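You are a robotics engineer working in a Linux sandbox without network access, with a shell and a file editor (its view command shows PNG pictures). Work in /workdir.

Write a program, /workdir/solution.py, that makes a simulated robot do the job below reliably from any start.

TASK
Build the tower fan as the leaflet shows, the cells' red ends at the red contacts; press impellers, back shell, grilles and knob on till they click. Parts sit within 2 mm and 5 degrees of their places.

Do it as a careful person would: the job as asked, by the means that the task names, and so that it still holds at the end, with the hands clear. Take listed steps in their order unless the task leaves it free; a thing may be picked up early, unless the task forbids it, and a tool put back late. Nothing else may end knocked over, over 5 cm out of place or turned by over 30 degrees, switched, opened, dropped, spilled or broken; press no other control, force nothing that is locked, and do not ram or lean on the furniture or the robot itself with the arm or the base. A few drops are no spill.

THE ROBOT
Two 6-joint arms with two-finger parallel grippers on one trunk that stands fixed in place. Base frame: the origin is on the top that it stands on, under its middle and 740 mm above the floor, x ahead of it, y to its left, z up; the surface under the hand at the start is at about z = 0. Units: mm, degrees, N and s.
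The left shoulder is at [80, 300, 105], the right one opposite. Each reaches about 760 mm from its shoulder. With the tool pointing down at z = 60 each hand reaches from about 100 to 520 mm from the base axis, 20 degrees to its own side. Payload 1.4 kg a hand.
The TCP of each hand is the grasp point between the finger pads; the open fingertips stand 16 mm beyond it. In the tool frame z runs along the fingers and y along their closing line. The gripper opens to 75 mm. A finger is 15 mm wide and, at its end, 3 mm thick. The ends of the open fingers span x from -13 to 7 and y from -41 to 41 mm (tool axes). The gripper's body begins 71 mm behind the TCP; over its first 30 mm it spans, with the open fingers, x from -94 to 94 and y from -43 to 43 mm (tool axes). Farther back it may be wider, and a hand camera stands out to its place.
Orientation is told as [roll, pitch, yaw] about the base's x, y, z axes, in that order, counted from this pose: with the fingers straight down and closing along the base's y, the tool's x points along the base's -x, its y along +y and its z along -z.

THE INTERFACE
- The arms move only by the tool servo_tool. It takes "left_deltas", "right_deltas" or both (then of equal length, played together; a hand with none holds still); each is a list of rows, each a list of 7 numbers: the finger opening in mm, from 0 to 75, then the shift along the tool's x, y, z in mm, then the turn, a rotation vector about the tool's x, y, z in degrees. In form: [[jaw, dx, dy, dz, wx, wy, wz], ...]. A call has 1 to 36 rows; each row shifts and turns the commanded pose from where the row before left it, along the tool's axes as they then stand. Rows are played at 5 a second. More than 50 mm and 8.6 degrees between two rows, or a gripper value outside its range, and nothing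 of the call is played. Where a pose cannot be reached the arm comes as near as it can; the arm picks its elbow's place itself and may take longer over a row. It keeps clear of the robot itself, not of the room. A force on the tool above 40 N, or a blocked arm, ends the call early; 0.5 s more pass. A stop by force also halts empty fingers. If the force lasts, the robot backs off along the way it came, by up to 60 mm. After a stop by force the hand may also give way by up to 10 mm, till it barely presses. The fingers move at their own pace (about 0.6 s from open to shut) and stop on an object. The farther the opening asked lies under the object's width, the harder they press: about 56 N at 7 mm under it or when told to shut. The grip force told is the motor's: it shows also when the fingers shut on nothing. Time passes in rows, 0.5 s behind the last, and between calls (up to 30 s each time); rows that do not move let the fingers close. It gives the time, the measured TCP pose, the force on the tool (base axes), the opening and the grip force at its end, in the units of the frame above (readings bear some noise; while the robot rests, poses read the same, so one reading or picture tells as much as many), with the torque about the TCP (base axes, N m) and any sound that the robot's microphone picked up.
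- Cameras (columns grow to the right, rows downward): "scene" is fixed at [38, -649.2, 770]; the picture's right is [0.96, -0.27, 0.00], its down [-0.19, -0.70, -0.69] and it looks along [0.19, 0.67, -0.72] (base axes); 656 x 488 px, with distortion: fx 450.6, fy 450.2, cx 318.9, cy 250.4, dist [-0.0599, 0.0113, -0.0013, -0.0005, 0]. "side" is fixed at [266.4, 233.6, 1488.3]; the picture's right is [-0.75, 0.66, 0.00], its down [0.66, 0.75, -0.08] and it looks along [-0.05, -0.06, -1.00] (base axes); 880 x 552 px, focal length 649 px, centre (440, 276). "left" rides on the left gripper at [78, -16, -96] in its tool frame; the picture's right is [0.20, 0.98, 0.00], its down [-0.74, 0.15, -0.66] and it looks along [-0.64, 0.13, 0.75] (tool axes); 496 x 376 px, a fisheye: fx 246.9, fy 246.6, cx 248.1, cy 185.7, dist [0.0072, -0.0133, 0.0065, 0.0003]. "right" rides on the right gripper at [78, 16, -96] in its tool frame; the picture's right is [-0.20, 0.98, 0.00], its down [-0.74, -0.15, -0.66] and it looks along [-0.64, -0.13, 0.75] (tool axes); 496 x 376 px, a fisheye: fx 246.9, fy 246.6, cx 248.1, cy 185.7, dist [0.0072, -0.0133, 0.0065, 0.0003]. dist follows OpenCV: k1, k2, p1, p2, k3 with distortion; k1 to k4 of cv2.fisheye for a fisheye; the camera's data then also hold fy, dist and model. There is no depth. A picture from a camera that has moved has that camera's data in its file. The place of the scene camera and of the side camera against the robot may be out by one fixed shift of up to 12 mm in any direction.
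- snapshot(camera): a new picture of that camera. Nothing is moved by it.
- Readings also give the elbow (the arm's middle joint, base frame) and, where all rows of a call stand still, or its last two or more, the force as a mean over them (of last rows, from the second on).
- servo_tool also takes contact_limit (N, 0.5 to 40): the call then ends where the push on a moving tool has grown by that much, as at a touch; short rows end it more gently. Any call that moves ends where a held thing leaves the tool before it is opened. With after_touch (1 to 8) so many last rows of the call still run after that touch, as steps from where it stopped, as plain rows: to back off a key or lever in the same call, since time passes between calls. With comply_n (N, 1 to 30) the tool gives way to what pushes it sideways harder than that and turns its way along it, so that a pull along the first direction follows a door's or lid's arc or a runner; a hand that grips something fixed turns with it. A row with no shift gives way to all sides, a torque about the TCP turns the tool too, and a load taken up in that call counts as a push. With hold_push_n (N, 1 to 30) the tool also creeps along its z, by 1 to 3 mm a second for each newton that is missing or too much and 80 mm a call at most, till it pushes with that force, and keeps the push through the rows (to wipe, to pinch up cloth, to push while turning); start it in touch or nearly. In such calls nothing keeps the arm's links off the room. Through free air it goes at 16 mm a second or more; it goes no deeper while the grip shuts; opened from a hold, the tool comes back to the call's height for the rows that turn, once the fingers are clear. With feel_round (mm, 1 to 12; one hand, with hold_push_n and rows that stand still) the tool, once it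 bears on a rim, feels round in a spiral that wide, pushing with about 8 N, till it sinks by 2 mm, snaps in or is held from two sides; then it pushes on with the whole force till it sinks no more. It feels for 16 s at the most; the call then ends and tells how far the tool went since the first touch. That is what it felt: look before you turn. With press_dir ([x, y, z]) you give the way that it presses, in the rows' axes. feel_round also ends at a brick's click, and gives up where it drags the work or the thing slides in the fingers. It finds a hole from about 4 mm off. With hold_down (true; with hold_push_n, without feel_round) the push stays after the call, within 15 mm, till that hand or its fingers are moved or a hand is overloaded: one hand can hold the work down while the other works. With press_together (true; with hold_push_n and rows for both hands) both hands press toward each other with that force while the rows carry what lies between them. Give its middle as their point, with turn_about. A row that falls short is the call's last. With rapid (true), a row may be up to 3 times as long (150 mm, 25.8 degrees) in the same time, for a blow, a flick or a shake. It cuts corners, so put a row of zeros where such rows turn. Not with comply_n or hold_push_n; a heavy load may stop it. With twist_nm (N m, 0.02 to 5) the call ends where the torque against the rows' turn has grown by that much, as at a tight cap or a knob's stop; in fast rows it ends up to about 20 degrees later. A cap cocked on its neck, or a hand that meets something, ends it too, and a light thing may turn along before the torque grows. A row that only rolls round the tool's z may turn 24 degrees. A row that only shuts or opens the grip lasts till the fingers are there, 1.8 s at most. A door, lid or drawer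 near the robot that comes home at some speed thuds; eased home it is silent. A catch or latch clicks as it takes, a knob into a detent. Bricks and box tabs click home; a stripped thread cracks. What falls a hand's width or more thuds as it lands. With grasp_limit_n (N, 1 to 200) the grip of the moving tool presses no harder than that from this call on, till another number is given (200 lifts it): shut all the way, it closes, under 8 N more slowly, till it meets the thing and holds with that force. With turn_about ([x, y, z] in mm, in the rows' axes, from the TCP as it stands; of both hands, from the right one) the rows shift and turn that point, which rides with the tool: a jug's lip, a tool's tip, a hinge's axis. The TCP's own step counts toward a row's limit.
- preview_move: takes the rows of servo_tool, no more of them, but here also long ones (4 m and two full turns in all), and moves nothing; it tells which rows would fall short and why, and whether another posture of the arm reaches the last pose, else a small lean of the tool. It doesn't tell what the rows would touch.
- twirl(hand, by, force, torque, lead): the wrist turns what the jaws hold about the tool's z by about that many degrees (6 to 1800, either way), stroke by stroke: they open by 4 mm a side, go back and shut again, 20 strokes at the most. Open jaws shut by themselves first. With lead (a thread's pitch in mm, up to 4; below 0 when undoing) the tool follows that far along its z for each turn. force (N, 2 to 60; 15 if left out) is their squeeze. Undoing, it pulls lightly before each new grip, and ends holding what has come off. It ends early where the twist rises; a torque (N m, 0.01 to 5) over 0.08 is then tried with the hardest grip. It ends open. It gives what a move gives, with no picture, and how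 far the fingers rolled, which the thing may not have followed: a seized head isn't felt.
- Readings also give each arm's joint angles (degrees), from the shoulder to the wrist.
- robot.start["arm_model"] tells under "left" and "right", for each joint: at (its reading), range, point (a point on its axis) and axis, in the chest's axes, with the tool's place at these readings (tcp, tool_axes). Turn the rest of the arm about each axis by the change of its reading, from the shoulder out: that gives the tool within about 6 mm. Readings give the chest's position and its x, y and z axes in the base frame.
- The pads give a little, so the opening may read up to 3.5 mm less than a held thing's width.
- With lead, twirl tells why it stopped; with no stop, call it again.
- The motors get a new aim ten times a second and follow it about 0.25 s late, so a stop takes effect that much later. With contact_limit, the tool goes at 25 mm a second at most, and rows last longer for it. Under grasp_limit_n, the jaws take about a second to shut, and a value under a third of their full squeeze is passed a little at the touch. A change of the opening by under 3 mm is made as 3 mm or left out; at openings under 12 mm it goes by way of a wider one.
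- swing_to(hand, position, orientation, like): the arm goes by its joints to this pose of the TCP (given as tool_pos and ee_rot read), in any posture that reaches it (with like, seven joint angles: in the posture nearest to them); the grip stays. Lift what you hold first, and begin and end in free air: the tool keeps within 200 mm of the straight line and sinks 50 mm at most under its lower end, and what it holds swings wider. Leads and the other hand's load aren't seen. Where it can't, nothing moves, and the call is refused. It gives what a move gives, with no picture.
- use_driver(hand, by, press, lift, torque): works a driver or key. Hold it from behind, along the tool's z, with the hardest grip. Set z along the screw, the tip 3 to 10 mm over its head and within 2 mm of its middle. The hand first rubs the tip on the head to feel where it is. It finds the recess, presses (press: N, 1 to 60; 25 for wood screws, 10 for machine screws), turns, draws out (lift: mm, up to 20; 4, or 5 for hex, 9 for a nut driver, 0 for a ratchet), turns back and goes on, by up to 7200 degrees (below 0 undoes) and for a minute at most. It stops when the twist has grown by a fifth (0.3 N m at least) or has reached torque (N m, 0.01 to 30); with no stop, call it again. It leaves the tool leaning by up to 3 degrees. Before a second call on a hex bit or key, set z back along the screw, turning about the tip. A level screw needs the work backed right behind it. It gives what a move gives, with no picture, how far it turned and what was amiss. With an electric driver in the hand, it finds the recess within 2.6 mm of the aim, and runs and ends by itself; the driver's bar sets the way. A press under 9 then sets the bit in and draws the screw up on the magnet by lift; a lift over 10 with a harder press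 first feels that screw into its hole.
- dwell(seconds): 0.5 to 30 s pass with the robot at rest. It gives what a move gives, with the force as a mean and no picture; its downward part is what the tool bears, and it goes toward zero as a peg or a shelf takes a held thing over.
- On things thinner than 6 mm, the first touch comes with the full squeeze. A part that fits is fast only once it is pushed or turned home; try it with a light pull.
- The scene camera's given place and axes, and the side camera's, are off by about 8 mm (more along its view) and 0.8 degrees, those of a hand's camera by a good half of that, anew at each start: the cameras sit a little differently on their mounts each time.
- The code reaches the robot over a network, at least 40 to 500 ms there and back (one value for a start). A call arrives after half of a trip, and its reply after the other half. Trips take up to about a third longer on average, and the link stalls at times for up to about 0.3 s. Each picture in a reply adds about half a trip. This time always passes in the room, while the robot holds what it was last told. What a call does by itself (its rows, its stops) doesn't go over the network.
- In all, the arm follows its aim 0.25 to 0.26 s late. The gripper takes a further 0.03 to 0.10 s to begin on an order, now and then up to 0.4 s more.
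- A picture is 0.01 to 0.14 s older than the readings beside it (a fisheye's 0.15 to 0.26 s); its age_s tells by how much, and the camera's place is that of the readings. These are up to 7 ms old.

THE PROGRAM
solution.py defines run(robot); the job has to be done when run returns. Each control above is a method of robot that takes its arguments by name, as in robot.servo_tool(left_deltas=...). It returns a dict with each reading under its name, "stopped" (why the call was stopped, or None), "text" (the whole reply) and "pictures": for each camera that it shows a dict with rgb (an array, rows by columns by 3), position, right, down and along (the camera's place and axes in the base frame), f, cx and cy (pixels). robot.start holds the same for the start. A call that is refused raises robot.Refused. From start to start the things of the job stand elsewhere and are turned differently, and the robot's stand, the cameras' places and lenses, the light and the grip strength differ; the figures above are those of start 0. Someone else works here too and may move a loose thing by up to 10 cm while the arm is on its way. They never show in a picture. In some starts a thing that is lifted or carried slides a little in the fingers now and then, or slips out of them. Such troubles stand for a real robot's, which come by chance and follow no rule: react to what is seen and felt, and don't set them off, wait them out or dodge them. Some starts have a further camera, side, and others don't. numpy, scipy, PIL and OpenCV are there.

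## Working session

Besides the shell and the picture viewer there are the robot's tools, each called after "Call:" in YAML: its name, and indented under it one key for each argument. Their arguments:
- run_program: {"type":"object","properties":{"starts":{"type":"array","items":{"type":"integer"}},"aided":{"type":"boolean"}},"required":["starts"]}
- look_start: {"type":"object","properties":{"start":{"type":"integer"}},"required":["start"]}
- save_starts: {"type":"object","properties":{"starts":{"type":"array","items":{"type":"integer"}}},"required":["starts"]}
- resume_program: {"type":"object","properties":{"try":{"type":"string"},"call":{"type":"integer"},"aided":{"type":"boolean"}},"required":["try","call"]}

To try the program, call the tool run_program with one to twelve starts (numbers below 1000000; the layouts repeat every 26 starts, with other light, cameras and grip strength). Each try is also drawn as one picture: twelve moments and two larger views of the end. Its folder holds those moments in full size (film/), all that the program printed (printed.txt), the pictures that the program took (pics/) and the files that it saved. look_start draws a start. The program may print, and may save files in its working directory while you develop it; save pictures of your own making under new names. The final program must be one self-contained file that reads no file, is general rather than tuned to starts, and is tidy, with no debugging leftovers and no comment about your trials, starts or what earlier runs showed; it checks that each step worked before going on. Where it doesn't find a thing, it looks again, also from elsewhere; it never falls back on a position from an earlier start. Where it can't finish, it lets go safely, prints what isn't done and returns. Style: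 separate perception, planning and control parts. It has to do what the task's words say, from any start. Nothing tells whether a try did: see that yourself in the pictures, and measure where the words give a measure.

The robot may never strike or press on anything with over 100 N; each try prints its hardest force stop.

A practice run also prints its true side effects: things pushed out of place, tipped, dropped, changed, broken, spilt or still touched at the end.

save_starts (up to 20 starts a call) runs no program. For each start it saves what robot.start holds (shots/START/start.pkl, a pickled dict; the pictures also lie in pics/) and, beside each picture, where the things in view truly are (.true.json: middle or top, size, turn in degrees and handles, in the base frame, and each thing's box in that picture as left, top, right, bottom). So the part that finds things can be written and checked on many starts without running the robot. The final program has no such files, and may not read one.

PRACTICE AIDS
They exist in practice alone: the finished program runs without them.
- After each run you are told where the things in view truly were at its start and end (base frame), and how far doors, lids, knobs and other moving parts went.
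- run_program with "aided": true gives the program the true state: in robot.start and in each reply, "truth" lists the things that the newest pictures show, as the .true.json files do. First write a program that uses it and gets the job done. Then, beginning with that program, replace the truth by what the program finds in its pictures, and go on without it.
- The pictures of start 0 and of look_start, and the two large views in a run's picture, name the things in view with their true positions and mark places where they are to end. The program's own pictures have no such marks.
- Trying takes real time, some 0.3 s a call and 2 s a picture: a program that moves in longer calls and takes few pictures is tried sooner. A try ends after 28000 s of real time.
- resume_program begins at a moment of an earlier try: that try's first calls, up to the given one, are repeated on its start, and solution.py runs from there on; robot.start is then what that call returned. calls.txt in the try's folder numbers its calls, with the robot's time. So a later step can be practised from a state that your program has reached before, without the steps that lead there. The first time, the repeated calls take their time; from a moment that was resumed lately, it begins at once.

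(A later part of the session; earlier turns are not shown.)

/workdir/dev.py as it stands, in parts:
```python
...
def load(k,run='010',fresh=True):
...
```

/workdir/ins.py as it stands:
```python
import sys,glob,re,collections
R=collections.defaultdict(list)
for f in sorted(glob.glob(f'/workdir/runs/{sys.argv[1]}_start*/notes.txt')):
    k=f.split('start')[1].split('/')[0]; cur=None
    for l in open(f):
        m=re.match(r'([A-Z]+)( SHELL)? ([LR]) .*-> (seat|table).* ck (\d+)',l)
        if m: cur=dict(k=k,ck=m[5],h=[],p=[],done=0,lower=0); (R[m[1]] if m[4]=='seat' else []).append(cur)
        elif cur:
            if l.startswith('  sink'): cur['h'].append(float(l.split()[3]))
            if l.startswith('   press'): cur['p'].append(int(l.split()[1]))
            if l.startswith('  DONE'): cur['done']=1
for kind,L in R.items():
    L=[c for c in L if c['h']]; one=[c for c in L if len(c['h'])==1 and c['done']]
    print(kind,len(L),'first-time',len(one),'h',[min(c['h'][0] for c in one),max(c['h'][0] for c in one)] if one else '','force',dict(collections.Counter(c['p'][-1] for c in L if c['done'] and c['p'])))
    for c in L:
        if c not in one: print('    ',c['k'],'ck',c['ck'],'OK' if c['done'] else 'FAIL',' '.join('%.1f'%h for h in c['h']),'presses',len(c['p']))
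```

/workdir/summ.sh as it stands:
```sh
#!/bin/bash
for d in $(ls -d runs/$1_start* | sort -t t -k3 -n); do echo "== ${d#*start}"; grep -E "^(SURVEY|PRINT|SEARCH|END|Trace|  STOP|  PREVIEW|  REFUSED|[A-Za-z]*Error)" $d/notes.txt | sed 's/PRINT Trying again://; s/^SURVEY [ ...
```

Call:
run_program:
  starts: [2,4,6,10,18,0,3,5,8,9,11,12]
  aided: true

```text
start 2: the program ran to its end; ended at 1569 s after 1124 calls; force stops 0; side effects: none; picture: runs/019_start2/film.png
truly, at the start (base frame, mm): tower fan motor middle [174.0, 50.0, 20.0], turned -50.0 degrees; air duct middle [304.0, -420.0, 13.0], turned 173.0 degrees; tower fan motor middle [149.0, 631.0, 20.0], turned 79.0 degrees; air duct middle [201.0, -216.0, 13.0], turned -153.0 degrees; tower fan motor middle [410.0, 333.0, 20.0], turned 58.0 degrees; air duct middle [150.0, -104.0, 13.0], turned 72.0 degrees; red-tipped cell middle [329.0, 352.0, 9.0], turned 118.0 degrees; red-tipped cell middle [409.0, 479.0, 9.0], turned 92.0 degrees; control board middle [134.0, -25.0, 26.0], turned 114.0 degrees; impeller middle [154.0, 227.0, 7.0], turned -84.0 degrees; impeller middle [618.0, 383.0, 7.0], turned 93.0 degrees; impeller middle [238.0, 436.0, 7.0], turned 39.0 degrees; tower fan back shell middle [434.0, 83.0, 21.0], turned -91.0 degrees; speed knob middle [508.0, -176.0, 8.0], turned -63.0 degrees; inlet grille middle [424.0, -206.0, 6.0], turned -173.0 degrees; inlet grille middle [334.0, -134.0, 6.0], turned 85.0 degrees
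truly, at the end (base frame, mm): tower fan motor middle [280.0, -12.0, 29.0], turned -82.0 degrees; air duct middle [280.0, 50.0, 50.0], turned -80.0 degrees; tower fan motor middle [280.0, 112.0, 29.0], turned 20.0 degrees; air duct middle [280.0, -12.0, 50.0], turned -66.0 degrees; tower fan motor middle [280.0, 50.0, 29.0], turned -31.0 degrees; air duct middle [280.0, 111.0, 50.0], turned 65.0 degrees; red-tipped cell middle [264.0, 184.0, 30.0], turned -90.0 degrees; red-tipped cell middle [295.0, 184.0, 30.0], turned -90.0 degrees; control board middle [280.0, 242.0, 48.0], turned 90.0 degrees; impeller middle [280.0, 50.0, 49.0], turned -173.0 degrees; impeller middle [280.0, 112.0, 49.0], turned -11.0 degrees; impeller middle [280.0, -12.0, 49.0], turned -98.0 degrees; tower fan back shell middle [280.0, 111.0, 47.0], turned -90.0 degrees; speed knob middle [280.0, 242.0, 72.0], turned -124.0 degrees; inlet grille middle [280.0, 112.0, 70.0], turned -97.0 degrees; inlet grille middle [280.0, 50.0, 70.0], turned 145.0 degrees

start 4: the program ran to its end; ended at 1077 s after 861 calls; force stops 0; side effects: none; picture: runs/019_start4/film.png
truly, at the start (base frame, mm): tower fan motor middle [346.0, 276.0, 20.0], turned 103.0 degrees; air duct middle [157.0, -93.0, 13.0], turned 115.0 degrees; tower fan motor middle [147.0, 2.0, 20.0], turned -156.0 degrees; air duct middle [359.0, -209.0, 13.0], turned -24.0 degrees; tower fan motor middle [235.0, 409.0, 20.0], turned -20.0 degrees; air duct middle [535.0, -349.0, 13.0], turned 174.0 degrees; red-tipped cell middle [439.0, 278.0, 17.0], turned -99.0 degrees; red-tipped cell middle [340.0, 406.0, 9.0], turned 8.0 degrees; control board middle [106.0, -177.0, 26.0], turned 38.0 degrees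; impeller middle [467.0, 83.0, 7.0], turned 54.0 degrees; impeller middle [117.0, 194.0, 7.0], turned -54.0 degrees; impeller middle [312.0, 353.0, 7.0], turned 15.0 degrees; tower fan back shell middle [377.0, 18.0, 21.0], turned -88.0 degrees; speed knob middle [462.0, -298.0, 8.0], turned -167.0 degrees; inlet grille middle [410.0, -507.0, 6.0], turned 62.0 degrees; inlet grille middle [268.0, -252.0, 6.0], turned 157.0 degrees
truly, at the end (base frame, mm): tower fan motor middle [280.0, 9.0, 29.0], turned 13.0 degrees; air duct middle [281.0, 9.0, 50.0], turned 102.0 degrees; tower fan motor middle [280.0, -115.0, 29.0], turned -142.0 degrees; air duct middle [281.0, -115.0, 50.0], turned 48.0 degrees; tower fan motor middle [280.0, -53.0, 29.0], turned -138.0 degrees; air duct middle [281.0, -53.0, 50.0], turned 24.0 degrees; red-tipped cell middle [295.0, 82.0, 30.0], turned -90.0 degrees; red-tipped cell middle [265.0, 82.0, 30.0], turned -90.0 degrees; control board middle [280.0, 140.0, 48.0], turned 90.0 degrees; impeller middle [280.0, -53.0, 49.0], turned 57.0 degrees; impeller middle [280.0, -115.0, 49.0], turned 7.0 degrees; impeller middle [280.0, 9.0, 49.0], turned -135.0 degrees; tower fan back shell middle [280.0, 9.0, 47.0], turned -90.0 degrees; speed knob middle [280.0, 140.0, 72.0], turned -47.0 degrees; inlet grille middle [280.0, 9.0, 70.0], turned -178.0 degrees; inlet grille middle [280.0, -53.0, 70.0], turned -128.0 degrees

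start 6: the program ran to its end; ended at 1334 s after 970 calls; force stops 0; side effects: none; picture: runs/019_start6/film.png
truly, at the start (base frame, mm): tower fan motor middle [333.0, 62.0, 20.0], turned 174.0 degrees; air duct middle [116.0, -451.0, 13.0], turned -26.0 degrees; tower fan motor middle [307.0, 214.0, 20.0], turned -40.0 degrees; air duct middle [159.0, -162.0, 13.0], turned -143.0 degrees; tower fan motor middle [486.0, 211.0, 20.0], turned -95.0 degrees; air duct middle [170.0, -268.0, 13.0], turned 110.0 degrees; red-tipped cell middle [453.0, 117.0, 9.0], turned 17.0 degrees; red-tipped cell middle [561.0, 87.0, 9.0], turned 64.0 degrees; control board middle [334.0, -554.0, 26.0], turned -149.0 degrees; impeller middle [204.0, 49.0, 7.0], turned 106.0 degrees; impeller middle [169.0, 110.0, 7.0], turned 80.0 degrees; impeller middle [44.0, 152.0, 7.0], turned -144.0 degrees; tower fan back shell middle [381.0, -154.0, 21.0], turned -93.0 degrees; speed knob middle [450.0, -112.0, 8.0], turned 109.0 degrees; inlet grille middle [528.0, -480.0, 6.0], turned -106.0 degrees; inlet grille middle [455.0, -385.0, 6.0], turned 23.0 degrees
truly, at the end (base frame, mm): tower fan motor middle [281.0, -191.0, 29.0], turned -68.0 degrees; air duct middle [281.0, -252.0, 50.0], turned 78.0 degrees; tower fan motor middle [281.0, -252.0, 29.0], turned -85.0 degrees; air duct middle [281.0, -191.0, 50.0], turned -83.0 degrees; tower fan motor middle [281.0, -315.0, 29.0], turned 160.0 degrees; air duct middle [281.0, -315.0, 50.0], turned -40.0 degrees; red-tipped cell middle [265.0, -118.0, 30.0], turned -90.0 degrees; red-tipped cell middle [296.0, -117.0, 30.0], turned -90.0 degrees; control board middle [281.0, -60.0, 48.0], turned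 -90.0 degrees; impeller middle [281.0, -191.0, 49.0], turned 119.0 degrees; impeller middle [281.0, -252.0, 49.0], turned 98.0 degrees; impeller middle [281.0, -315.0, 49.0], turned 68.0 degrees; tower fan back shell middle [281.0, -191.0, 47.0], turned -90.0 degrees; speed knob middle [281.0, -60.0, 72.0], turned 139.0 degrees; inlet grille middle [281.0, -190.0, 70.0], turned -1.0 degrees; inlet grille middle [280.0, -252.0, 70.0], turned 172.0 degrees

start 10: the program ran to its end; ended at 1063 s after 868 calls; force stops 0; side effects: none; picture: runs/019_start10/film.png
truly, at the start (base frame, mm): tower fan motor middle [340.0, 672.0, 20.0], turned 3.0 degrees; air duct middle [152.0, 197.0, 13.0], turned -156.0 degrees; tower fan motor middle [205.0, 515.0, 20.0], turned 25.0 degrees; air duct middle [248.0, -128.0, 13.0], turned -68.0 degrees; tower fan motor middle [128.0, 613.0, 20.0], turned 31.0 degrees; air duct middle [108.0, -155.0, 13.0], turned 68.0 degrees; red-tipped cell middle [307.0, 548.0, 17.0], turned -85.0 degrees; red-tipped cell middle [558.0, 530.0, 9.0], turned -168.0 degrees; control board middle [342.0, -84.0, 26.0], turned 3.0 degrees; impeller middle [368.0, 450.0, 7.0], turned -37.0 degrees; impeller middle [436.0, 550.0, 7.0], turned -119.0 degrees; impeller middle [403.0, 696.0, 7.0], turned -82.0 degrees; tower fan back shell middle [403.0, 161.0, 21.0], turned -94.0 degrees; speed knob middle [244.0, -220.0, 8.0], turned 109.0 degrees; inlet grille middle [428.0, -161.0, 6.0], turned 173.0 degrees; inlet grille middle [140.0, 36.0, 6.0], turned -143.0 degrees
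truly, at the end (base frame, mm): tower fan motor middle [279.0, 209.0, 29.0], turned 137.0 degrees; air duct middle [279.0, 147.0, 50.0], turned 131.0 degrees; tower fan motor middle [279.0, 147.0, 29.0], turned -126.0 degrees; air duct middle [279.0, 209.0, 50.0], turned 14.0 degrees; tower fan motor middle [279.0, 85.0, 29.0], turned -133.0 degrees; air duct middle [279.0, 85.0, 50.0], turned -20.0 degrees; red-tipped cell middle [265.0, 282.0, 30.0], turned -90.0 degrees; red-tipped cell middle [295.0, 282.0, 30.0], turned -90.0 degrees; control board middle [280.0, 340.0, 48.0], turned 90.0 degrees; impeller middle [279.0, 147.0, 49.0], turned -158.0 degrees; impeller middle [279.0, 85.0, 49.0], turned 114.0 degrees; impeller middle [279.0, 209.0, 49.0], turned 143.0 degrees; tower fan back shell middle [280.0, 209.0, 47.0], turned -90.0 degrees; speed knob middle [280.0, 340.0, 72.0], turned -41.0 degrees; inlet grille middle [279.0, 85.0, 70.0], turned -111.0 degrees; inlet grille middle [280.0, 147.0, 70.0], turned 172.0 degrees

start 18: the program ran to its end; ended at 1183 s after 939 calls; force stops 0; side effects: none; picture: runs/019_start18/film.png
truly, at the start (base frame, mm): tower fan motor middle [158.0, 663.0, 20.0], turned 104.0 degrees; air duct middle [428.0, -284.0, 13.0], turned -1.0 degrees; tower fan motor middle [138.0, 575.0, 20.0], turned -56.0 degrees; air duct middle [250.0, -66.0, 13.0], turned -84.0 degrees; tower fan motor middle [85.0, 429.0, 20.0], turned -109.0 degrees; air duct middle [141.0, -91.0, 13.0], turned 60.0 degrees; red-tipped cell middle [329.0, 482.0, 9.0], turned 150.0 degrees; red-tipped cell middle [425.0, 590.0, 9.0], turned 50.0 degrees; control board middle [356.0, -141.0, 26.0], turned 37.0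 degrees; impeller middle [462.0, 366.0, 7.0], turned -110.0 degrees; impeller middle [172.0, 413.0, 7.0], turned -104.0 degrees; impeller middle [337.0, 734.0, 7.0], turned -17.0 degrees; tower fan back shell middle [377.0, 192.0, 21.0], turned -86.0 degrees; speed knob middle [179.0, -226.0, 8.0], turned 52.0 degrees; inlet grille middle [607.0, -63.0, 6.0], turned 118.0 degrees; inlet grille middle [328.0, -56.0, 6.0], turned 1.0 degrees
truly, at the end (base frame, mm): tower fan motor middle [281.0, 87.0, 29.0], turned -62.0 degrees; air duct middle [281.0, 87.0, 50.0], turned 89.0 degrees; tower fan motor middle [281.0, 149.0, 29.0], turned 138.0 degrees; air duct middle [281.0, 212.0, 50.0], turned -114.0 degrees; tower fan motor middle [281.0, 211.0, 29.0], turned 54.0 degrees; air duct middle [281.0, 150.0, 50.0], turned 43.0 degrees; red-tipped cell middle [296.0, 284.0, 30.0], turned -90.0 degrees; red-tipped cell middle [265.0, 284.0, 30.0], turned -90.0 degrees; control board middle [280.0, 341.0, 48.0], turned 90.0 degrees; impeller middle [281.0, 211.0, 49.0], turned 83.0 degrees; impeller middle [281.0, 87.0, 49.0], turned 64.0 degrees; impeller middle [281.0, 149.0, 49.0], turned -161.0 degrees; tower fan back shell middle [281.0, 210.0, 47.0], turned -90.0 degrees; speed knob middle [280.0, 341.0, 72.0], turned -55.0 degrees; inlet grille middle [281.0, 211.0, 70.0], turned 103.0 degrees; inlet grille middle [281.0, 149.0, 70.0], turned 1.0 degrees

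start 0: the program ran to its end; ended at 1047 s after 713 calls; force stops 1, the hardest at 40 N; side effects: none; picture: runs/019_start0/film.png
truly, at the start (base frame, mm): tower fan motor middle [151.0, 450.0, 20.0], turned 158.0 degrees; air duct middle [159.0, -46.0, 13.0], turned 29.0 degrees; tower fan motor middle [513.0, 507.0, 20.0], turned 20.0 degrees; air duct middle [201.0, -200.0, 13.0], turned 16.0 degrees; tower fan motor middle [252.0, 446.0, 20.0], turned 152.0 degrees; air duct middle [345.0, -344.0, 13.0], turned 18.0 degrees; red-tipped cell middle [332.0, 369.0, 17.0], turned -78.0 degrees; red-tipped cell middle [538.0, 389.0, 9.0], turned -43.0 degrees; control board middle [468.0, -158.0, 26.0], turned 75.0 degrees; impeller middle [457.0, 245.0, 7.0], turned -2.0 degrees; impeller middle [443.0, 346.0, 7.0], turned -135.0 degrees; impeller middle [314.0, 566.0, 7.0], turned 86.0 degrees; tower fan back shell middle [383.0, 138.0, 21.0], turned -89.0 degrees; speed knob middle [396.0, -222.0, 8.0], turned -150.0 degrees; inlet grille middle [341.0, -118.0, 6.0], turned 146.0 degrees; inlet grille middle [227.0, -379.0, 6.0], turned 1.0 degrees
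truly, at the end (base frame, mm): air duct middle [280.0, 110.0, 50.0], turned 14.0 degrees; tower fan motor middle [280.0, 111.0, 29.0], turned 143.0 degrees; air duct middle [280.0, -13.0, 50.0], turned 95.0 degrees; air duct middle [280.0, 49.0, 50.0], turned 123.0 degrees; red-tipped cell middle [337.0, 369.0, 17.0], turned -78.0 degrees; red-tipped cell middle [264.0, 183.0, 30.0], turned -90.0 degrees; control board middle [468.0, -158.0, 26.0], turned 75.0 degrees; impeller middle [280.0, 111.0, 49.0], turned -26.0 degrees; impeller middle [280.0, 49.0, 49.0], turned -50.0 degrees; tower fan back shell middle [383.0, 138.0, 21.0], turned -89.0 degrees; speed knob middle [396.0, -222.0, 8.0], turned -150.0 degrees; inlet grille middle [341.0, -118.0, 6.0], turned 146.0 degrees; inlet grille middle [227.0, -379.0, 6.0], turned 1.0 degrees; inlet grille middle [463.0, -247.0, 6.0], turned -80.0 degrees; cell rest middle [358.0, 374.0, 6.0], turned -79.0 degrees; tower fan front shell middle [280.0, 110.0, 20.0], turned -90.0 degrees

start 3: the program ran to its end; ended at 1097 s after 839 calls; force stops 0; side effects: none; picture: runs/019_start3/film.png
truly, at the start (base frame, mm): tower fan motor middle [48.0, 150.0, 20.0], turned 131.0 degrees; air duct middle [185.0, -264.0, 13.0], turned 166.0 degrees; tower fan motor middle [299.0, 629.0, 20.0], turned 114.0 degrees; air duct middle [168.0, 109.0, 13.0], turned 104.0 degrees; tower fan motor middle [196.0, 311.0, 20.0], turned -153.0 degrees; air duct middle [352.0, -317.0, 13.0], turned 76.0 degrees; red-tipped cell middle [345.0, 325.0, 9.0], turned -173.0 degrees; red-tipped cell middle [413.0, 447.0, 9.0], turned 69.0 degrees; control board middle [448.0, -192.0, 26.0], turned -139.0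 degrees; impeller middle [478.0, 191.0, 7.0], turned 178.0 degrees; impeller middle [546.0, 420.0, 7.0], turned 83.0 degrees; impeller middle [331.0, 525.0, 7.0], turned -122.0 degrees; tower fan back shell middle [394.0, 112.0, 21.0], turned -83.0 degrees; speed knob middle [265.0, -206.0, 8.0], turned 86.0 degrees; inlet grille middle [355.0, -120.0, 6.0], turned -64.0 degrees; inlet grille middle [160.0, -174.0, 6.0], turned -57.0 degrees
truly, at the end (base frame, mm): tower fan motor middle [280.0, 49.0, 29.0], turned 177.0 degrees; air duct middle [280.0, 49.0, 50.0], turned 154.0 degrees; tower fan motor middle [280.0, 111.0, 29.0], turned 25.0 degrees; air duct middle [280.0, 111.0, 50.0], turned 76.0 degrees; air duct middle [281.0, -13.0, 50.0], turned 168.0 degrees; red-tipped cell middle [296.0, 183.0, 30.0], turned -90.0 degrees; red-tipped cell middle [265.0, 183.0, 30.0], turned -90.0 degrees; control board middle [280.0, 241.0, 48.0], turned 90.0 degrees; impeller middle [281.0, -13.0, 49.0], turned 89.0 degrees; impeller middle [280.0, 49.0, 49.0], turned -22.0 degrees; impeller middle [280.0, 111.0, 49.0], turned 105.0 degrees; tower fan back shell middle [281.0, 110.0, 47.0], turned -90.0 degrees; speed knob middle [280.0, 241.0, 72.0], turned 116.0 degrees; inlet grille middle [281.0, 48.0, 70.0], turned -4.0 degrees; inlet grille middle [281.0, 110.0, 70.0], turned -163.0 degrees; inlet grille middle [281.0, -14.0, 70.0], turned -21.0 degrees

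start 5: the program ran to its end; ended at 1410 s after 1042 calls; force stops 0; side effects: none; picture: runs/019_start5/film.png
truly, at the start (base frame, mm): tower fan motor middle [226.0, 393.0, 20.0], turned 70.0 degrees; air duct middle [266.0, -328.0, 13.0], turned 91.0 degrees; tower fan motor middle [501.0, 497.0, 20.0], turned -62.0 degrees; air duct middle [239.0, -132.0, 13.0], turned -3.0 degrees; tower fan motor middle [352.0, 537.0, 20.0], turned -57.0 degrees; air duct middle [148.0, -53.0, 13.0], turned 117.0 degrees; red-tipped cell middle [336.0, 396.0, 17.0], turned -111.0 degrees; red-tipped cell middle [377.0, 380.0, 17.0], turned -111.0 degrees; control board middle [465.0, 97.0, 26.0], turned -106.0 degrees; impeller middle [302.0, 311.0, 7.0], turned 58.0 degrees; impeller middle [444.0, 366.0, 7.0], turned 4.0 degrees; impeller middle [160.0, 488.0, 7.0], turned -104.0 degrees; tower fan back shell middle [383.0, 126.0, 21.0], turned -88.0 degrees; speed knob middle [118.0, -190.0, 8.0], turned 52.0 degrees; inlet grille middle [162.0, 135.0, 6.0], turned -173.0 degrees; inlet grille middle [444.0, -96.0, 6.0], turned 29.0 degrees
truly, at the end (base frame, mm): tower fan motor middle [280.0, 49.0, 29.0], turned -64.0 degrees; air duct middle [280.0, -13.0, 50.0], turned -162.0 degrees; tower fan motor middle [280.0, 111.0, 29.0], turned 87.0 degrees; air duct middle [280.0, 111.0, 50.0], turned 56.0 degrees; tower fan motor middle [280.0, -13.0, 29.0], turned 167.0 degrees; air duct middle [280.0, 49.0, 50.0], turned 105.0 degrees; red-tipped cell middle [295.0, 185.0, 30.0], turned -90.0 degrees; red-tipped cell middle [264.0, 184.0, 30.0], turned -91.0 degrees; control board middle [280.0, 242.0, 48.0], turned 90.0 degrees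; impeller middle [280.0, 49.0, 49.0], turned -113.0 degrees; impeller middle [280.0, -13.0, 49.0], turned 109.0 degrees; tower fan back shell middle [280.0, 111.0, 47.0], turned -90.0 degrees; speed knob middle [280.0, 242.0, 72.0], turned 97.0 degrees; inlet grille middle [280.0, 111.0, 70.0], turned -172.0 degrees; inlet grille middle [280.0, -13.0, 70.0], turned 100.0 degrees; inlet grille middle [280.0, 49.0, 70.0], turned 141.0 degrees

start 8: the program ran to its end; ended at 1163 s after 882 calls; force stops 0; side effects: none; picture: runs/019_start8/film.png
truly, at the start (base frame, mm): tower fan motor middle [46.0, 123.0, 20.0], turned -24.0 degrees; air duct middle [127.0, -160.0, 13.0], turned -166.0 degrees; tower fan motor middle [178.0, 154.0, 20.0], turned -121.0 degrees; air duct middle [244.0, -335.0, 13.0], turned -69.0 degrees; tower fan motor middle [271.0, 340.0, 20.0], turned 31.0 degrees; air duct middle [449.0, -236.0, 13.0], turned 15.0 degrees; red-tipped cell middle [404.0, 188.0, 9.0], turned 26.0 degrees; red-tipped cell middle [541.0, 317.0, 9.0], turned -2.0 degrees; control board middle [462.0, 42.0, 26.0], turned -171.0 degrees; impeller middle [307.0, 233.0, 7.0], turned -161.0 degrees; impeller middle [351.0, 299.0, 7.0], turned 159.0 degrees; impeller middle [370.0, 397.0, 7.0], turned 30.0 degrees; tower fan back shell middle [384.0, -15.0, 21.0], turned -88.0 degrees; speed knob middle [277.0, -255.0, 8.0], turned -16.0 degrees; inlet grille middle [146.0, -64.0, 6.0], turned 139.0 degrees; inlet grille middle [518.0, -386.0, 6.0], turned -33.0 degrees
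truly, at the end (base frame, mm): tower fan motor middle [280.0, -115.0, 29.0], turned -130.0 degrees; air duct middle [281.0, -52.0, 50.0], turned -106.0 degrees; tower fan motor middle [281.0, -52.0, 29.0], turned -16.0 degrees; air duct middle [281.0, -115.0, 50.0], turned 50.0 degrees; tower fan motor middle [281.0, 10.0, 29.0], turned -76.0 degrees; air duct middle [281.0, 10.0, 50.0], turned 86.0 degrees; red-tipped cell middle [295.0, 83.0, 30.0], turned -90.0 degrees; red-tipped cell middle [264.0, 82.0, 30.0], turned -90.0 degrees; control board middle [280.0, 141.0, 48.0], turned 90.0 degrees; impeller middle [280.0, -115.0, 49.0], turned 122.0 degrees; impeller middle [281.0, -52.0, 49.0], turned 68.0 degrees; impeller middle [281.0, 10.0, 49.0], turned -70.0 degrees; tower fan back shell middle [280.0, 9.0, 47.0], turned -90.0 degrees; speed knob middle [280.0, 141.0, 72.0], turned 74.0 degrees; inlet grille middle [280.0, 10.0, 70.0], turned 154.0 degrees; inlet grille middle [281.0, -114.0, 70.0], turned 117.0 degrees

start 9: the program ran to its end; ended at 1063 s after 689 calls; force stops 0; side effects: none; picture: runs/019_start9/film.png
truly, at the start (base frame, mm): tower fan motor middle [223.0, 384.0, 20.0], turned 137.0 degrees; air duct middle [343.0, -136.0, 13.0], turned 154.0 degrees; tower fan motor middle [233.0, 577.0, 20.0], turned -51.0 degrees; air duct middle [525.0, -277.0, 13.0], turned -93.0 degrees; tower fan motor middle [443.0, 514.0, 20.0], turned -1.0 degrees; air duct middle [312.0, -316.0, 13.0], turned -19.0 degrees; red-tipped cell middle [354.0, 430.0, 17.0], turned -96.0 degrees; red-tipped cell middle [398.0, 426.0, 17.0], turned -96.0 degrees; control board middle [464.0, -55.0, 26.0], turned -120.0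 degrees; impeller middle [201.0, 78.0, 7.0], turned 30.0 degrees; impeller middle [586.0, 342.0, 7.0], turned -66.0 degrees; impeller middle [391.0, 605.0, 7.0], turned -37.0 degrees; tower fan back shell middle [415.0, 148.0, 21.0], turned -77.0 degrees; speed knob middle [290.0, -210.0, 8.0], turned -149.0 degrees; inlet grille middle [128.0, 59.0, 6.0], turned 1.0 degrees; inlet grille middle [99.0, -114.0, 6.0], turned 85.0 degrees
truly, at the end (base frame, mm): tower fan motor middle [280.0, 110.0, 29.0], turned 15.0 degrees; air duct middle [280.0, 48.0, 50.0], turned -146.0 degrees; tower fan motor middle [280.0, 48.0, 29.0], turned 158.0 degrees; air duct middle [279.0, 109.0, 50.0], turned -2.0 degrees; tower fan motor middle [281.0, -14.0, 29.0], turned 134.0 degrees; air duct middle [280.0, -14.0, 50.0], turned 71.0 degrees; red-tipped cell middle [364.0, 429.0, 17.0], turned -96.0 degrees; red-tipped cell middle [407.0, 425.0, 17.0], turned -95.0 degrees; control board middle [464.0, -55.0, 26.0], turned -120.0 degrees; impeller middle [281.0, -14.0, 49.0], turned 1.0 degrees; impeller middle [280.0, 110.0, 49.0], turned -158.0 degrees; impeller middle [280.0, 48.0, 49.0], turned 99.0 degrees; tower fan back shell middle [415.0, 148.0, 21.0], turned -77.0 degrees; speed knob middle [290.0, -210.0, 8.0], turned -149.0 degrees; inlet grille middle [128.0, 59.0, 6.0], turned 1.0 degrees; inlet grille middle [99.0, -114.0, 6.0], turned 85.0 degrees

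start 11: the program ran to its end; ended at 1253 s after 837 calls; force stops 0; side effects: none; picture: runs/019_start11/film.png
truly, at the start (base frame, mm): tower fan motor middle [195.0, 165.0, 20.0], turned 164.0 degrees; air duct middle [185.0, -263.0, 13.0], turned -72.0 degrees; tower fan motor middle [129.0, -149.0, 20.0], turned 91.0 degrees; air duct middle [250.0, -511.0, 13.0], turned -84.0 degrees; tower fan motor middle [237.0, 335.0, 20.0], turned 23.0 degrees; air duct middle [244.0, -710.0, 13.0], turned 115.0 degrees; red-tipped cell middle [334.0, 49.0, 9.0], turned 7.0 degrees; red-tipped cell middle [537.0, 79.0, 9.0], turned -14.0 degrees; control board middle [416.0, -544.0, 26.0], turned -25.0 degrees; impeller middle [128.0, -76.0, 7.0], turned 44.0 degrees; impeller middle [207.0, 29.0, 7.0], turned -81.0 degrees; impeller middle [472.0, 270.0, 7.0], turned -18.0 degrees; tower fan back shell middle [385.0, -199.0, 21.0], turned -89.0 degrees; speed knob middle [180.0, -408.0, 8.0], turned 154.0 degrees; inlet grille middle [353.0, -639.0, 6.0], turned -141.0 degrees; inlet grille middle [448.0, -428.0, 6.0], turned -62.0 degrees
truly, at the end (base frame, mm): tower fan motor middle [281.0, -252.0, 29.0], turned -61.0 degrees; air duct middle [281.0, -252.0, 50.0], turned -57.0 degrees; tower fan motor middle [281.0, -190.0, 29.0], turned 155.0 degrees; air duct middle [281.0, -190.0, 50.0], turned 51.0 degrees; tower fan motor middle [281.0, -314.0, 29.0], turned 129.0 degrees; air duct middle [280.0, -313.0, 50.0], turned -18.0 degrees; red-tipped cell middle [266.0, -116.0, 30.0], turned -90.0 degrees; red-tipped cell middle [296.0, -116.0, 30.0], turned -90.0 degrees; impeller middle [281.0, -190.0, 49.0], turned 64.0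 degrees; impeller middle [281.0, -252.0, 49.0], turned -51.0 degrees; impeller middle [281.0, -314.0, 49.0], turned -22.0 degrees; tower fan back shell middle [280.0, -190.0, 47.0], turned -90.0 degrees; inlet grille middle [281.0, -314.0, 70.0], turned -95.0 degrees; inlet grille middle [280.0, -190.0, 70.0], turned 73.0 degrees; inlet grille middle [281.0, -252.0, 70.0], turned -30.0 degrees; tower fan front shell middle [280.0, -190.0, 20.0], turned -90.0 degrees

start 12: the program ran to its end; ended at 1297 s after 900 calls; force stops 0; side effects: none; picture: runs/019_start12/film.png
truly, at the start (base frame, mm): tower fan motor middle [145.0, -51.0, 20.0], turned 17.0 degrees; air duct middle [126.0, -441.0, 13.0], turned 9.0 degrees; tower fan motor middle [213.0, 275.0, 20.0], turned 101.0 degrees; air duct middle [476.0, -474.0, 13.0], turned 18.0 degrees; tower fan motor middle [170.0, 421.0, 20.0], turned -15.0 degrees; air duct middle [307.0, -387.0, 13.0], turned 9.0 degrees; red-tipped cell middle [450.0, 143.0, 17.0], turned -100.0 degrees; red-tipped cell middle [537.0, 225.0, 9.0], turned 106.0 degrees; control board middle [335.0, -296.0, 26.0], turned 143.0 degrees; impeller middle [250.0, 201.0, 7.0], turned -72.0 degrees; impeller middle [367.0, 269.0, 7.0], turned 7.0 degrees; impeller middle [444.0, 376.0, 7.0], turned -67.0 degrees; tower fan back shell middle [387.0, -95.0, 21.0], turned -92.0 degrees; speed knob middle [471.0, -56.0, 8.0], turned 75.0 degrees; inlet grille middle [115.0, -183.0, 6.0], turned -98.0 degrees; inlet grille middle [244.0, -549.0, 6.0], turned 84.0 degrees
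truly, at the end (base frame, mm): tower fan motor middle [279.0, -151.0, 29.0], turned 32.0 degrees; air duct middle [280.0, -150.0, 50.0], turned -170.0 degrees; tower fan motor middle [280.0, -88.0, 29.0], turned -19.0 degrees; air duct middle [280.0, -212.0, 50.0], turned -146.0 degrees; tower fan motor middle [280.0, -212.0, 29.0], turned -131.0 degrees; air duct middle [280.0, -88.0, 50.0], turned 106.0 degrees; red-tipped cell middle [295.0, -16.0, 30.0], turned -90.0 degrees; red-tipped cell middle [264.0, -15.0, 30.0], turned -90.0 degrees; control board middle [280.0, 42.0, 48.0], turned -90.0 degrees; impeller middle [279.0, -151.0, 49.0], turned -42.0 degrees; impeller middle [280.0, -212.0, 49.0], turned -33.0 degrees; impeller middle [280.0, -88.0, 49.0], turned -169.0 degrees; tower fan back shell middle [280.0, -89.0, 47.0], turned -90.0 degrees; speed knob middle [280.0, 42.0, 72.0], turned 104.0 degrees; inlet grille middle [280.0, -212.0, 70.0], turned -23.0 degrees; inlet grille middle [280.0, -150.0, 70.0], turned -127.0 degrees
```

```bash
cd /workdir; ./summ.sh 019 200; python3 ins.py 019 | cut -c1-200
```

```text
== 0
STOP 1 swing_to {'stopped': None, 't': 0.9}
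STOP 2 swing_to {'stopped': None, 't': 1.7}
SURVEY n 60 {} cpu 42
the motor is not where it was.
6  the fingers shut to 23.7 mm on the cell.
the fingers shut to 23.4 mm on the cell.
the fingers shut to 23.7 mm on the cell.
STOP 615 servo_tool {'stopped': 'stopped in row 1 (left hand): the force on the tool passed its limit at 40 N (the readings are from after the stop); the commanded pose is now the measured one', 't'
STOP 616 swing_to {'stopped': None, 't': 892.3, 'stops so far': '1, the hardest at 40 N'}
the left arm was stopped: stopped in row 1 (left hand): the force on the tool passed its limit at 40 N (the readings are from after the stop); the commanded pose is now the measured one.
4  the fingers shut to 23.4 mm on the cell.
2  the fingers shut to 23.7 mm on the cell.
PRINT Not done, as a cell could not be built in. Still to be built in: cell, board, back shell, grille, knob.
END t 1046.70 calls 713 pics 139 cpu 212
== 2
STOP 1 swing_to {'stopped': None, 't': 0.9}
STOP 2 swing_to {'stopped': None, 't': 1.9}
SURVEY n 60 {} cpu 41
the back shell does not go in.
PRINT The fan is built.
END t 1568.40 calls 1124 pics 221 cpu 147
== 3
STOP 1 swing_to {'stopped': None, 't': 0.9}
STOP 2 swing_to {'stopped': None, 't': 1.7}
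SURVEY n 63 {} cpu 44
PRINT The fan is built.
END t 1096.70 calls 839 pics 179 cpu 132
== 4
STOP 1 swing_to {'stopped': None, 't': 0.8}
STOP 2 swing_to {'stopped': None, 't': 1.6}
SURVEY n 56 {} cpu 41
PRINT The fan is built.
END t 1077.30 calls 861 pics 182 cpu 124
== 5
STOP 1 swing_to {'stopped': None, 't': 0.9}
STOP 2 swing_to {'stopped': None, 't': 1.8}
SURVEY n 81 {} cpu 56
the fingers shut to 23.8 mm on the cell.
3  the fingers shut to 23.6 mm on the cell.
the grille is not where it was.
PRINT The fan is built.
END t 1409.60 calls 1042 pics 204 cpu 175
== 6
STOP 1 swing_to {'stopped': None, 't': 0.9}
STOP 2 swing_to {'stopped': None, 't': 1.8}
SURVEY n 55 {} cpu 39
PREVIEW 319 put_down right hand would fall short: row 5, 6, 7, 8, 9, 10, 11, 12 (row 5: the arm would meet the robot's body; short by 30.0 mm and 2.0 degrees; another posture of the arm reaches the 
PRINT The fan is built.
END t 1334.20 calls 970 pics 194 cpu 160
== 8
STOP 1 swing_to {'stopped': None, 't': 0.9}
STOP 2 swing_to {'stopped': None, 't': 1.7}
SURVEY n 85 {} cpu 58
PRINT The fan is built.
END t 1162.70 calls 882 pics 186 cpu 134
== 9
STOP 1 swing_to {'stopped': None, 't': 0.9}
STOP 2 swing_to {'stopped': None, 't': 1.8}
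SURVEY n 55 {} cpu 38
4  the fingers shut to 23.8 mm on the cell.
2  the fingers shut to 23.6 mm on the cell.
the fingers shut to 23.8 mm on the cell.
the fingers shut to 23.6 mm on the cell.
2  the fingers shut to 23.8 mm on the cell.
the fingers shut to 23.6 mm on the cell.
5  the fingers shut to 23.8 mm on the cell.
the fingers shut to 23.6 mm on the cell.
PRINT Not done, as a cell could not be built in. Still to be built in: cell, board, back shell, grille, knob.
END t 1062.60 calls 689 pics 128 cpu 238
== 10
STOP 1 swing_to {'stopped': None, 't': 0.8}
STOP 2 swing_to {'stopped': None, 't': 1.6}
SURVEY n 59 {} cpu 39
the duct has slid in the fingers.
PRINT The fan is built.
END t 1062.70 calls 868 pics 177 cpu 130
== 11
STOP 1 swing_to {'stopped': None, 't': 1.5}
STOP 2 swing_to {'stopped': None, 't': 2.5}
SURVEY n 71 {} cpu 46
the impeller is not where it was.
PRINT The fan is built.
END t 1252.50 calls 837 pics 175 cpu 146
== 12
STOP 1 swing_to {'stopped': None, 't': 0.9}
STOP 2 swing_to {'stopped': None, 't': 1.9}
SURVEY n 55 {} cpu 39
the motor is not where it was.
the fingers shut to 23.8 mm on the cell.
the fingers shut to 23.5 mm on the cell.
PRINT The fan is built.
END t 1296.90 calls 900 pics 184 cpu 161
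== 18
STOP 1 swing_to {'stopped': None, 't': 0.8}
STOP 2 swing_to {'stopped': None, 't': 1.6}
SURVEY n 69 {} cpu 45
PRINT The fan is built.
END t 1183.20 calls 939 pics 193 cpu 143
MOTOR 36 first-time 36 h [-1.5, 0.95] force {5: 36}
IMPELLER 36 first-time 36 h [0.22, 3.04] force {18: 32, 22: 4}
DUCT 37 first-time 35 h [-0.75, 0.92] force {5: 36}
     10 ck 299 FAIL 0.2 presses 0
     2 ck 339 OK 2.4 -0.4 presses 2
CELL 21 first-time 21 h [-1.38, 0.93] force {5: 21}
BOARD 10 first-time 8 h [-1.91, 0.93] force {5: 10}
     3 ck 511 OK 8.0 0.2 presses 1
     8 ck 518 OK 8.6 9.1 -0.6 presses 1
BACK 11 first-time 0 h  force {26: 5, 18: 2, 22: 3}
     10 ck 582 OK 6.8 0.8 presses 4
     11 ck 635 OK 10.5 2.8 presses 2
     12 ck 691 OK 10.7 0.5 presses 3
     18 ck 621 OK 6.9 0.3 presses 3
     2 ck 570 FAIL 10.2 2.1 3.2 3.2 4.5 2.4 3.6 0.7 3.7 -1.1 presses 30
     2 ck 791 OK 10.5 3.1 2.6 0.6 presses 16
     3 ck 564 OK 9.5 2.4 3.0 presses 8
     4 ck 595 OK 11.0 3.4 presses 4
     5 ck 660 OK 9.1 3.7 2.8 3.2 2.7 2.7 0.2 presses 28
     6 ck 679 OK 10.2 4.0 3.5 3.6 3.8 3.7 4.7 0.8 presses 15
     8 ck 634 OK 7.5 1.0 presses 4
GRILLE 30 first-time 29 h [-0.27, 1.2] force {22: 25, 18: 3, 26: 2}
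     18 ck 720 OK 4.5 3.2 presses 3
KNOB 10 first-time 10 h [-1.11, 1.0] force {18: 10}
```

```bash
cd /workdir && for k in 0 9 5 12; do echo "== $k"; awk '/^CELL/{f=1} /^BOARD/{f=0} f' runs/019_start$k/notes.txt | grep -E "^CELL|seen|lower|PRINT" | cut -c1-125 | head -20; done; python3 - <<'E'
import json,glob
for f in glob.glob('/workdir/shots/*/pics/*.true.json')[:200]:
    d=json.load(open(f)); 
    L=d if isinstance(d,list) else d.get('things',d)
    for t in L:
        if isinstance(t,dict) and 'rest' in t.get('name',''): print(t); raise SystemExit
E
```

```text
== 0
CELL L [332.0 370.3 8.0] -> seat [-73.5 -15.5] yaw 0 0 lean 0 roll 0 ease 8 ck 415 t 591
  seen [333.8 370.2 7.7] truth [0.8 -2.0 17.0] z[8.0, 25.0] tilt 0 yaw -78.0
  seen [334.2 370.7 7.6] truth [1.2 -2.5 17.0] z[8.0, 25.0] tilt 0 yaw -78.0
  lower 2 [-0.5 -0.1 -0.8] [-0.5 1.0 2.1]
PRINT Trying again: the fingers shut to 23.7 mm on the cell.
CELL L [334.2 370.7 8.0] -> seat [-73.5 15.5] yaw 180 180 lean 0 roll 0 ease 8 ck 432 t 615
  seen [333.7 369.3 7.9] truth [-0.0 -1.7 17.0] z[8.0, 25.0] tilt 0 yaw -78.0
  seen [333.5 369.1 7.6] truth [-0.2 -1.5 17.0] z[8.0, 25.0] tilt 0 yaw -78.0
  lower 2 [-0.8 0.3 -0.1] [0.5 1.1 2.5]
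PRINT Trying again: the fingers shut to 23.7 mm on the cell.
CELL L [537.9 392.2 0.0] -> table [164.0 112.0] yaw 0 0 lean 32 roll 0 ease 5 ck 447 t 634
  seen [539.3 390.1 -0.2] truth [-0.2 -1.7 9.0] z[0.0, 17.0] tilt 0 yaw -43.0
  seen [539.3 389.9 -0.2] truth [-0.3 -1.6 9.0] z[0.0, 17.0] tilt 0 yaw -43.0
  lower 2 [-0.8 2.1 -0.9] [-1.1 0.6 3.2]
CELL L [165.1 110.5 0.0] -> seat [-73.5 -15.5] yaw 0 0 lean 8 roll 0 ease 17 ck 477 t 686
  seen [165.2 109.9 -0.2] truth [-0.2 0.1 9.0] z[0.0, 17.0] tilt 0 yaw 0.0
  seen [165.2 110.0 -0.4] truth [-0.2 -0.0 9.0] z[0.0, 17.0] tilt 0 yaw 0.0
  lower 5 [0.1 -0.5 -0.5] [1.6 0.7 2.5]
CELL L [333.5 369.1 8.0] -> seat [-73.5 15.5] yaw 0 0 lean 16 roll 0 ease -2 ck 514 t 724
  seen [332.6 370.5 7.8] truth [1.1 -1.8 17.0] z[8.0, 25.0] tilt 0 yaw -78.0
== 9
CELL L [357.1 432.7 0.0] -> seat [-73.5 -15.5] yaw 180 180 lean 0 roll 0 ease 19 ck 431 t 616
  seen [355.9 432.0 8.1] truth [2.1 -1.7 17.0] z[8.0, 25.0] tilt 0 yaw -96.0
  seen [356.3 431.7 8.0] truth [1.9 -2.2 17.0] z[8.0, 25.0] tilt 0 yaw -96.0
  lower 2 [-0.7 -0.3 -0.5] [-0.2 -0.3 2.3]
PRINT Trying again: the fingers shut to 23.8 mm on the cell.
CELL L [356.3 431.7 8.0] -> seat [-73.5 -15.5] yaw 0 0 lean 0 roll 0 ease 16 ck 447 t 636
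  seen [355.7 431.3 7.8] truth [1.5 -1.6 17.0] z[8.0, 25.0] tilt 0 yaw -96.0
  seen [356.3 431.8 7.7] truth [2.0 -2.1 17.0] z[8.0, 25.0] tilt 0 yaw -96.0
  lower 2 [-1.0 0.4 -0.5] [-0.2 0.9 3.3]
PRINT Trying again: the fingers shut to 23.8 mm on the cell.
CELL L [402.1 428.1 0.0] -> seat [-73.5 -15.5] yaw 180 180 lean 0 roll 0 ease 18 ck 462 t 656
  seen [399.0 427.2 8.2] truth [1.2 -0.8 17.0] z[8.0, 25.0] tilt 0 yaw -96.0
  seen [399.8 427.3 8.2] truth [1.5 -1.6 17.0] z[8.0, 25.0] tilt 0 yaw -96.0
  lower 2 [0.0 0.2 -0.6] [-0.3 0.9 2.1]
PRINT Trying again: the fingers shut to 23.8 mm on the cell.
CELL L [399.8 427.3 8.0] -> seat [-73.5 -15.5] yaw 0 0 lean 0 roll 0 ease 14 ck 476 t 675
  seen [399.6 426.8 7.8] truth [0.9 -1.5 17.0] z[8.0, 25.0] tilt 0 yaw -96.0
  seen [400.4 427.3 7.9] truth [1.6 -2.3 17.0] z[8.0, 25.0] tilt 0 yaw -96.0
  lower 2 [-0.1 0.3 -0.8] [0.2 0.7 3.3]
PRINT Trying again: the fingers shut to 23.8 mm on the cell.
== 5
CELL L [337.7 395.7 8.0] -> seat [-73.5 -15.5] yaw 180 180 lean 0 roll 0 ease 16 ck 437 t 647
  seen [338.2 396.0 7.8] truth [0.8 -2.0 17.0] z[8.0, 25.0] tilt 0 yaw -111.0
  seen [338.1 396.1 7.5] truth [0.8 -2.0 17.0] z[8.0, 25.0] tilt 0 yaw -111.0
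  lower 2 [0.2 0.3 -1.3] [1.1 -0.9 2.6]
PRINT Trying again: the fingers shut to 23.8 mm on the cell.
CELL L [378.9 379.2 8.0] -> seat [-73.5 15.5] yaw 180 180 lean 0 roll 0 ease 17 ck 454 t 668
  seen [378.7 379.1 7.7] truth [-0.2 -1.9 17.0] z[8.0, 25.0] tilt 0 yaw -111.0
  seen [379.2 379.1 7.4] truth [-0.0 -2.4 17.0] z[8.0, 25.0] tilt 0 yaw -111.0
  lower 2 [0.3 -0.3 -0.6] [0.7 -2.4 2.6]
PRINT Trying again: the fingers shut to 23.6 mm on the cell.
CELL L [379.2 379.1 8.0] -> table [260.0 448.0] yaw 0 0 lean -8 roll 0 ease 7 ck 469 t 682
  seen [380.1 379.0 7.7] truth [0.8 -1.9 17.0] z[8.0, 25.0] tilt 0 yaw -112.0
  seen [380.3 379.4 7.7] truth [1.2 -2.0 17.0] z[8.0, 25.0] tilt 0 yaw -112.0
  lower 2 [0.7 0.5 -0.2] [-0.4 2.0 2.6]
CELL L [260.2 447.8 0.0] -> seat [-73.5 -15.5] yaw 0 0 lean 0 roll 0 ease 20 ck 496 t 726
  seen [260.0 446.1 -0.3] truth [-1.9 -2.1 9.0] z[0.0, 17.0] tilt 0 yaw -1.0
  seen [260.1 446.9 -0.4] truth [-2.1 -2.9 9.0] z[0.0, 17.0] tilt 0 yaw -1.0
  lower 2 [0.4 -0.0 -0.3] [-0.2 0.9 2.5]
CELL L [338.1 396.1 8.0] -> table [164.0 32.0] yaw 180 180 lean 16 roll 0 ease 5 ck 551 t 790
  seen [338.9 395.6 7.6] truth [0.3 -1.9 17.0] z[8.0, 25.0] tilt 0 yaw -111.0
== 12
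CELL L [453.9 143.1 8.0] -> seat [-73.5 -15.5] yaw 0 0 lean 0 roll 0 ease 12 ck 508 t 779
  seen [449.6 143.2 7.9] truth [0.1 0.4 17.0] z[8.0, 25.0] tilt 0 yaw -100.0
  seen [450.9 143.0 7.8] truth [0.2 -0.9 17.0] z[8.0, 25.0] tilt 0 yaw -100.0
  lower 2 [-1.1 0.2 -0.5] [0.6 -0.6 1.6]
PRINT Trying again: the fingers shut to 23.8 mm on the cell.
CELL L [535.6 225.0 0.0] -> seat [-73.5 -15.5] yaw 0 0 lean 0 roll 0 ease 17 ck 525 t 807
  seen [538.3 225.9 0.0] truth [-0.5 1.5 9.0] z[0.0, 17.0] tilt 0 yaw 106.0
  seen [538.8 226.3 0.2] truth [-0.8 2.1 9.0] z[0.0, 17.0] tilt 0 yaw 106.0
  lower 2 [0.1 0.7 -1.1] [0.0 0.5 2.2]
CELL L [450.9 143.0 8.0] -> seat [-73.5 15.5] yaw 0 0 lean 16 roll 0 ease 6 ck 562 t 861
  seen [449.1 140.5 8.0] truth [-2.5 -0.5 17.0] z[8.0, 25.0] tilt 0 yaw -100.0
  seen [449.7 142.8 7.9] truth [-0.1 -0.7 17.0] z[8.0, 25.0] tilt 0 yaw -100.0
  lower 2 [0.5 -0.7 0.8] [1.6 -0.8 2.4]
PRINT Trying again: the fingers shut to 23.5 mm on the cell.
CELL L [449.7 142.8 8.0] -> table [116.0 96.0] yaw 180 180 lean 0 roll 0 ease 10 ck 577 t 878
  seen [449.6 143.3 8.1] truth [0.4 -0.6 17.0] z[8.0, 25.0] tilt 0 yaw -100.0
  seen [450.0 143.1 7.9] truth [0.3 -1.0 17.0] z[8.0, 25.0] tilt 0 yaw -100.0
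  lower 2 [0.2 0.0 1.1] [-0.2 0.0 2.6]
CELL L [116.1 94.4 0.0] -> seat [-73.5 15.5] yaw 0 0 lean 0 roll 0 ease 20 ck 606 t 925
  seen [115.7 97.7 -0.3] truth [-0.7 1.3 9.0] z[0.0, 17.0] tilt 0 yaw 0.0
```

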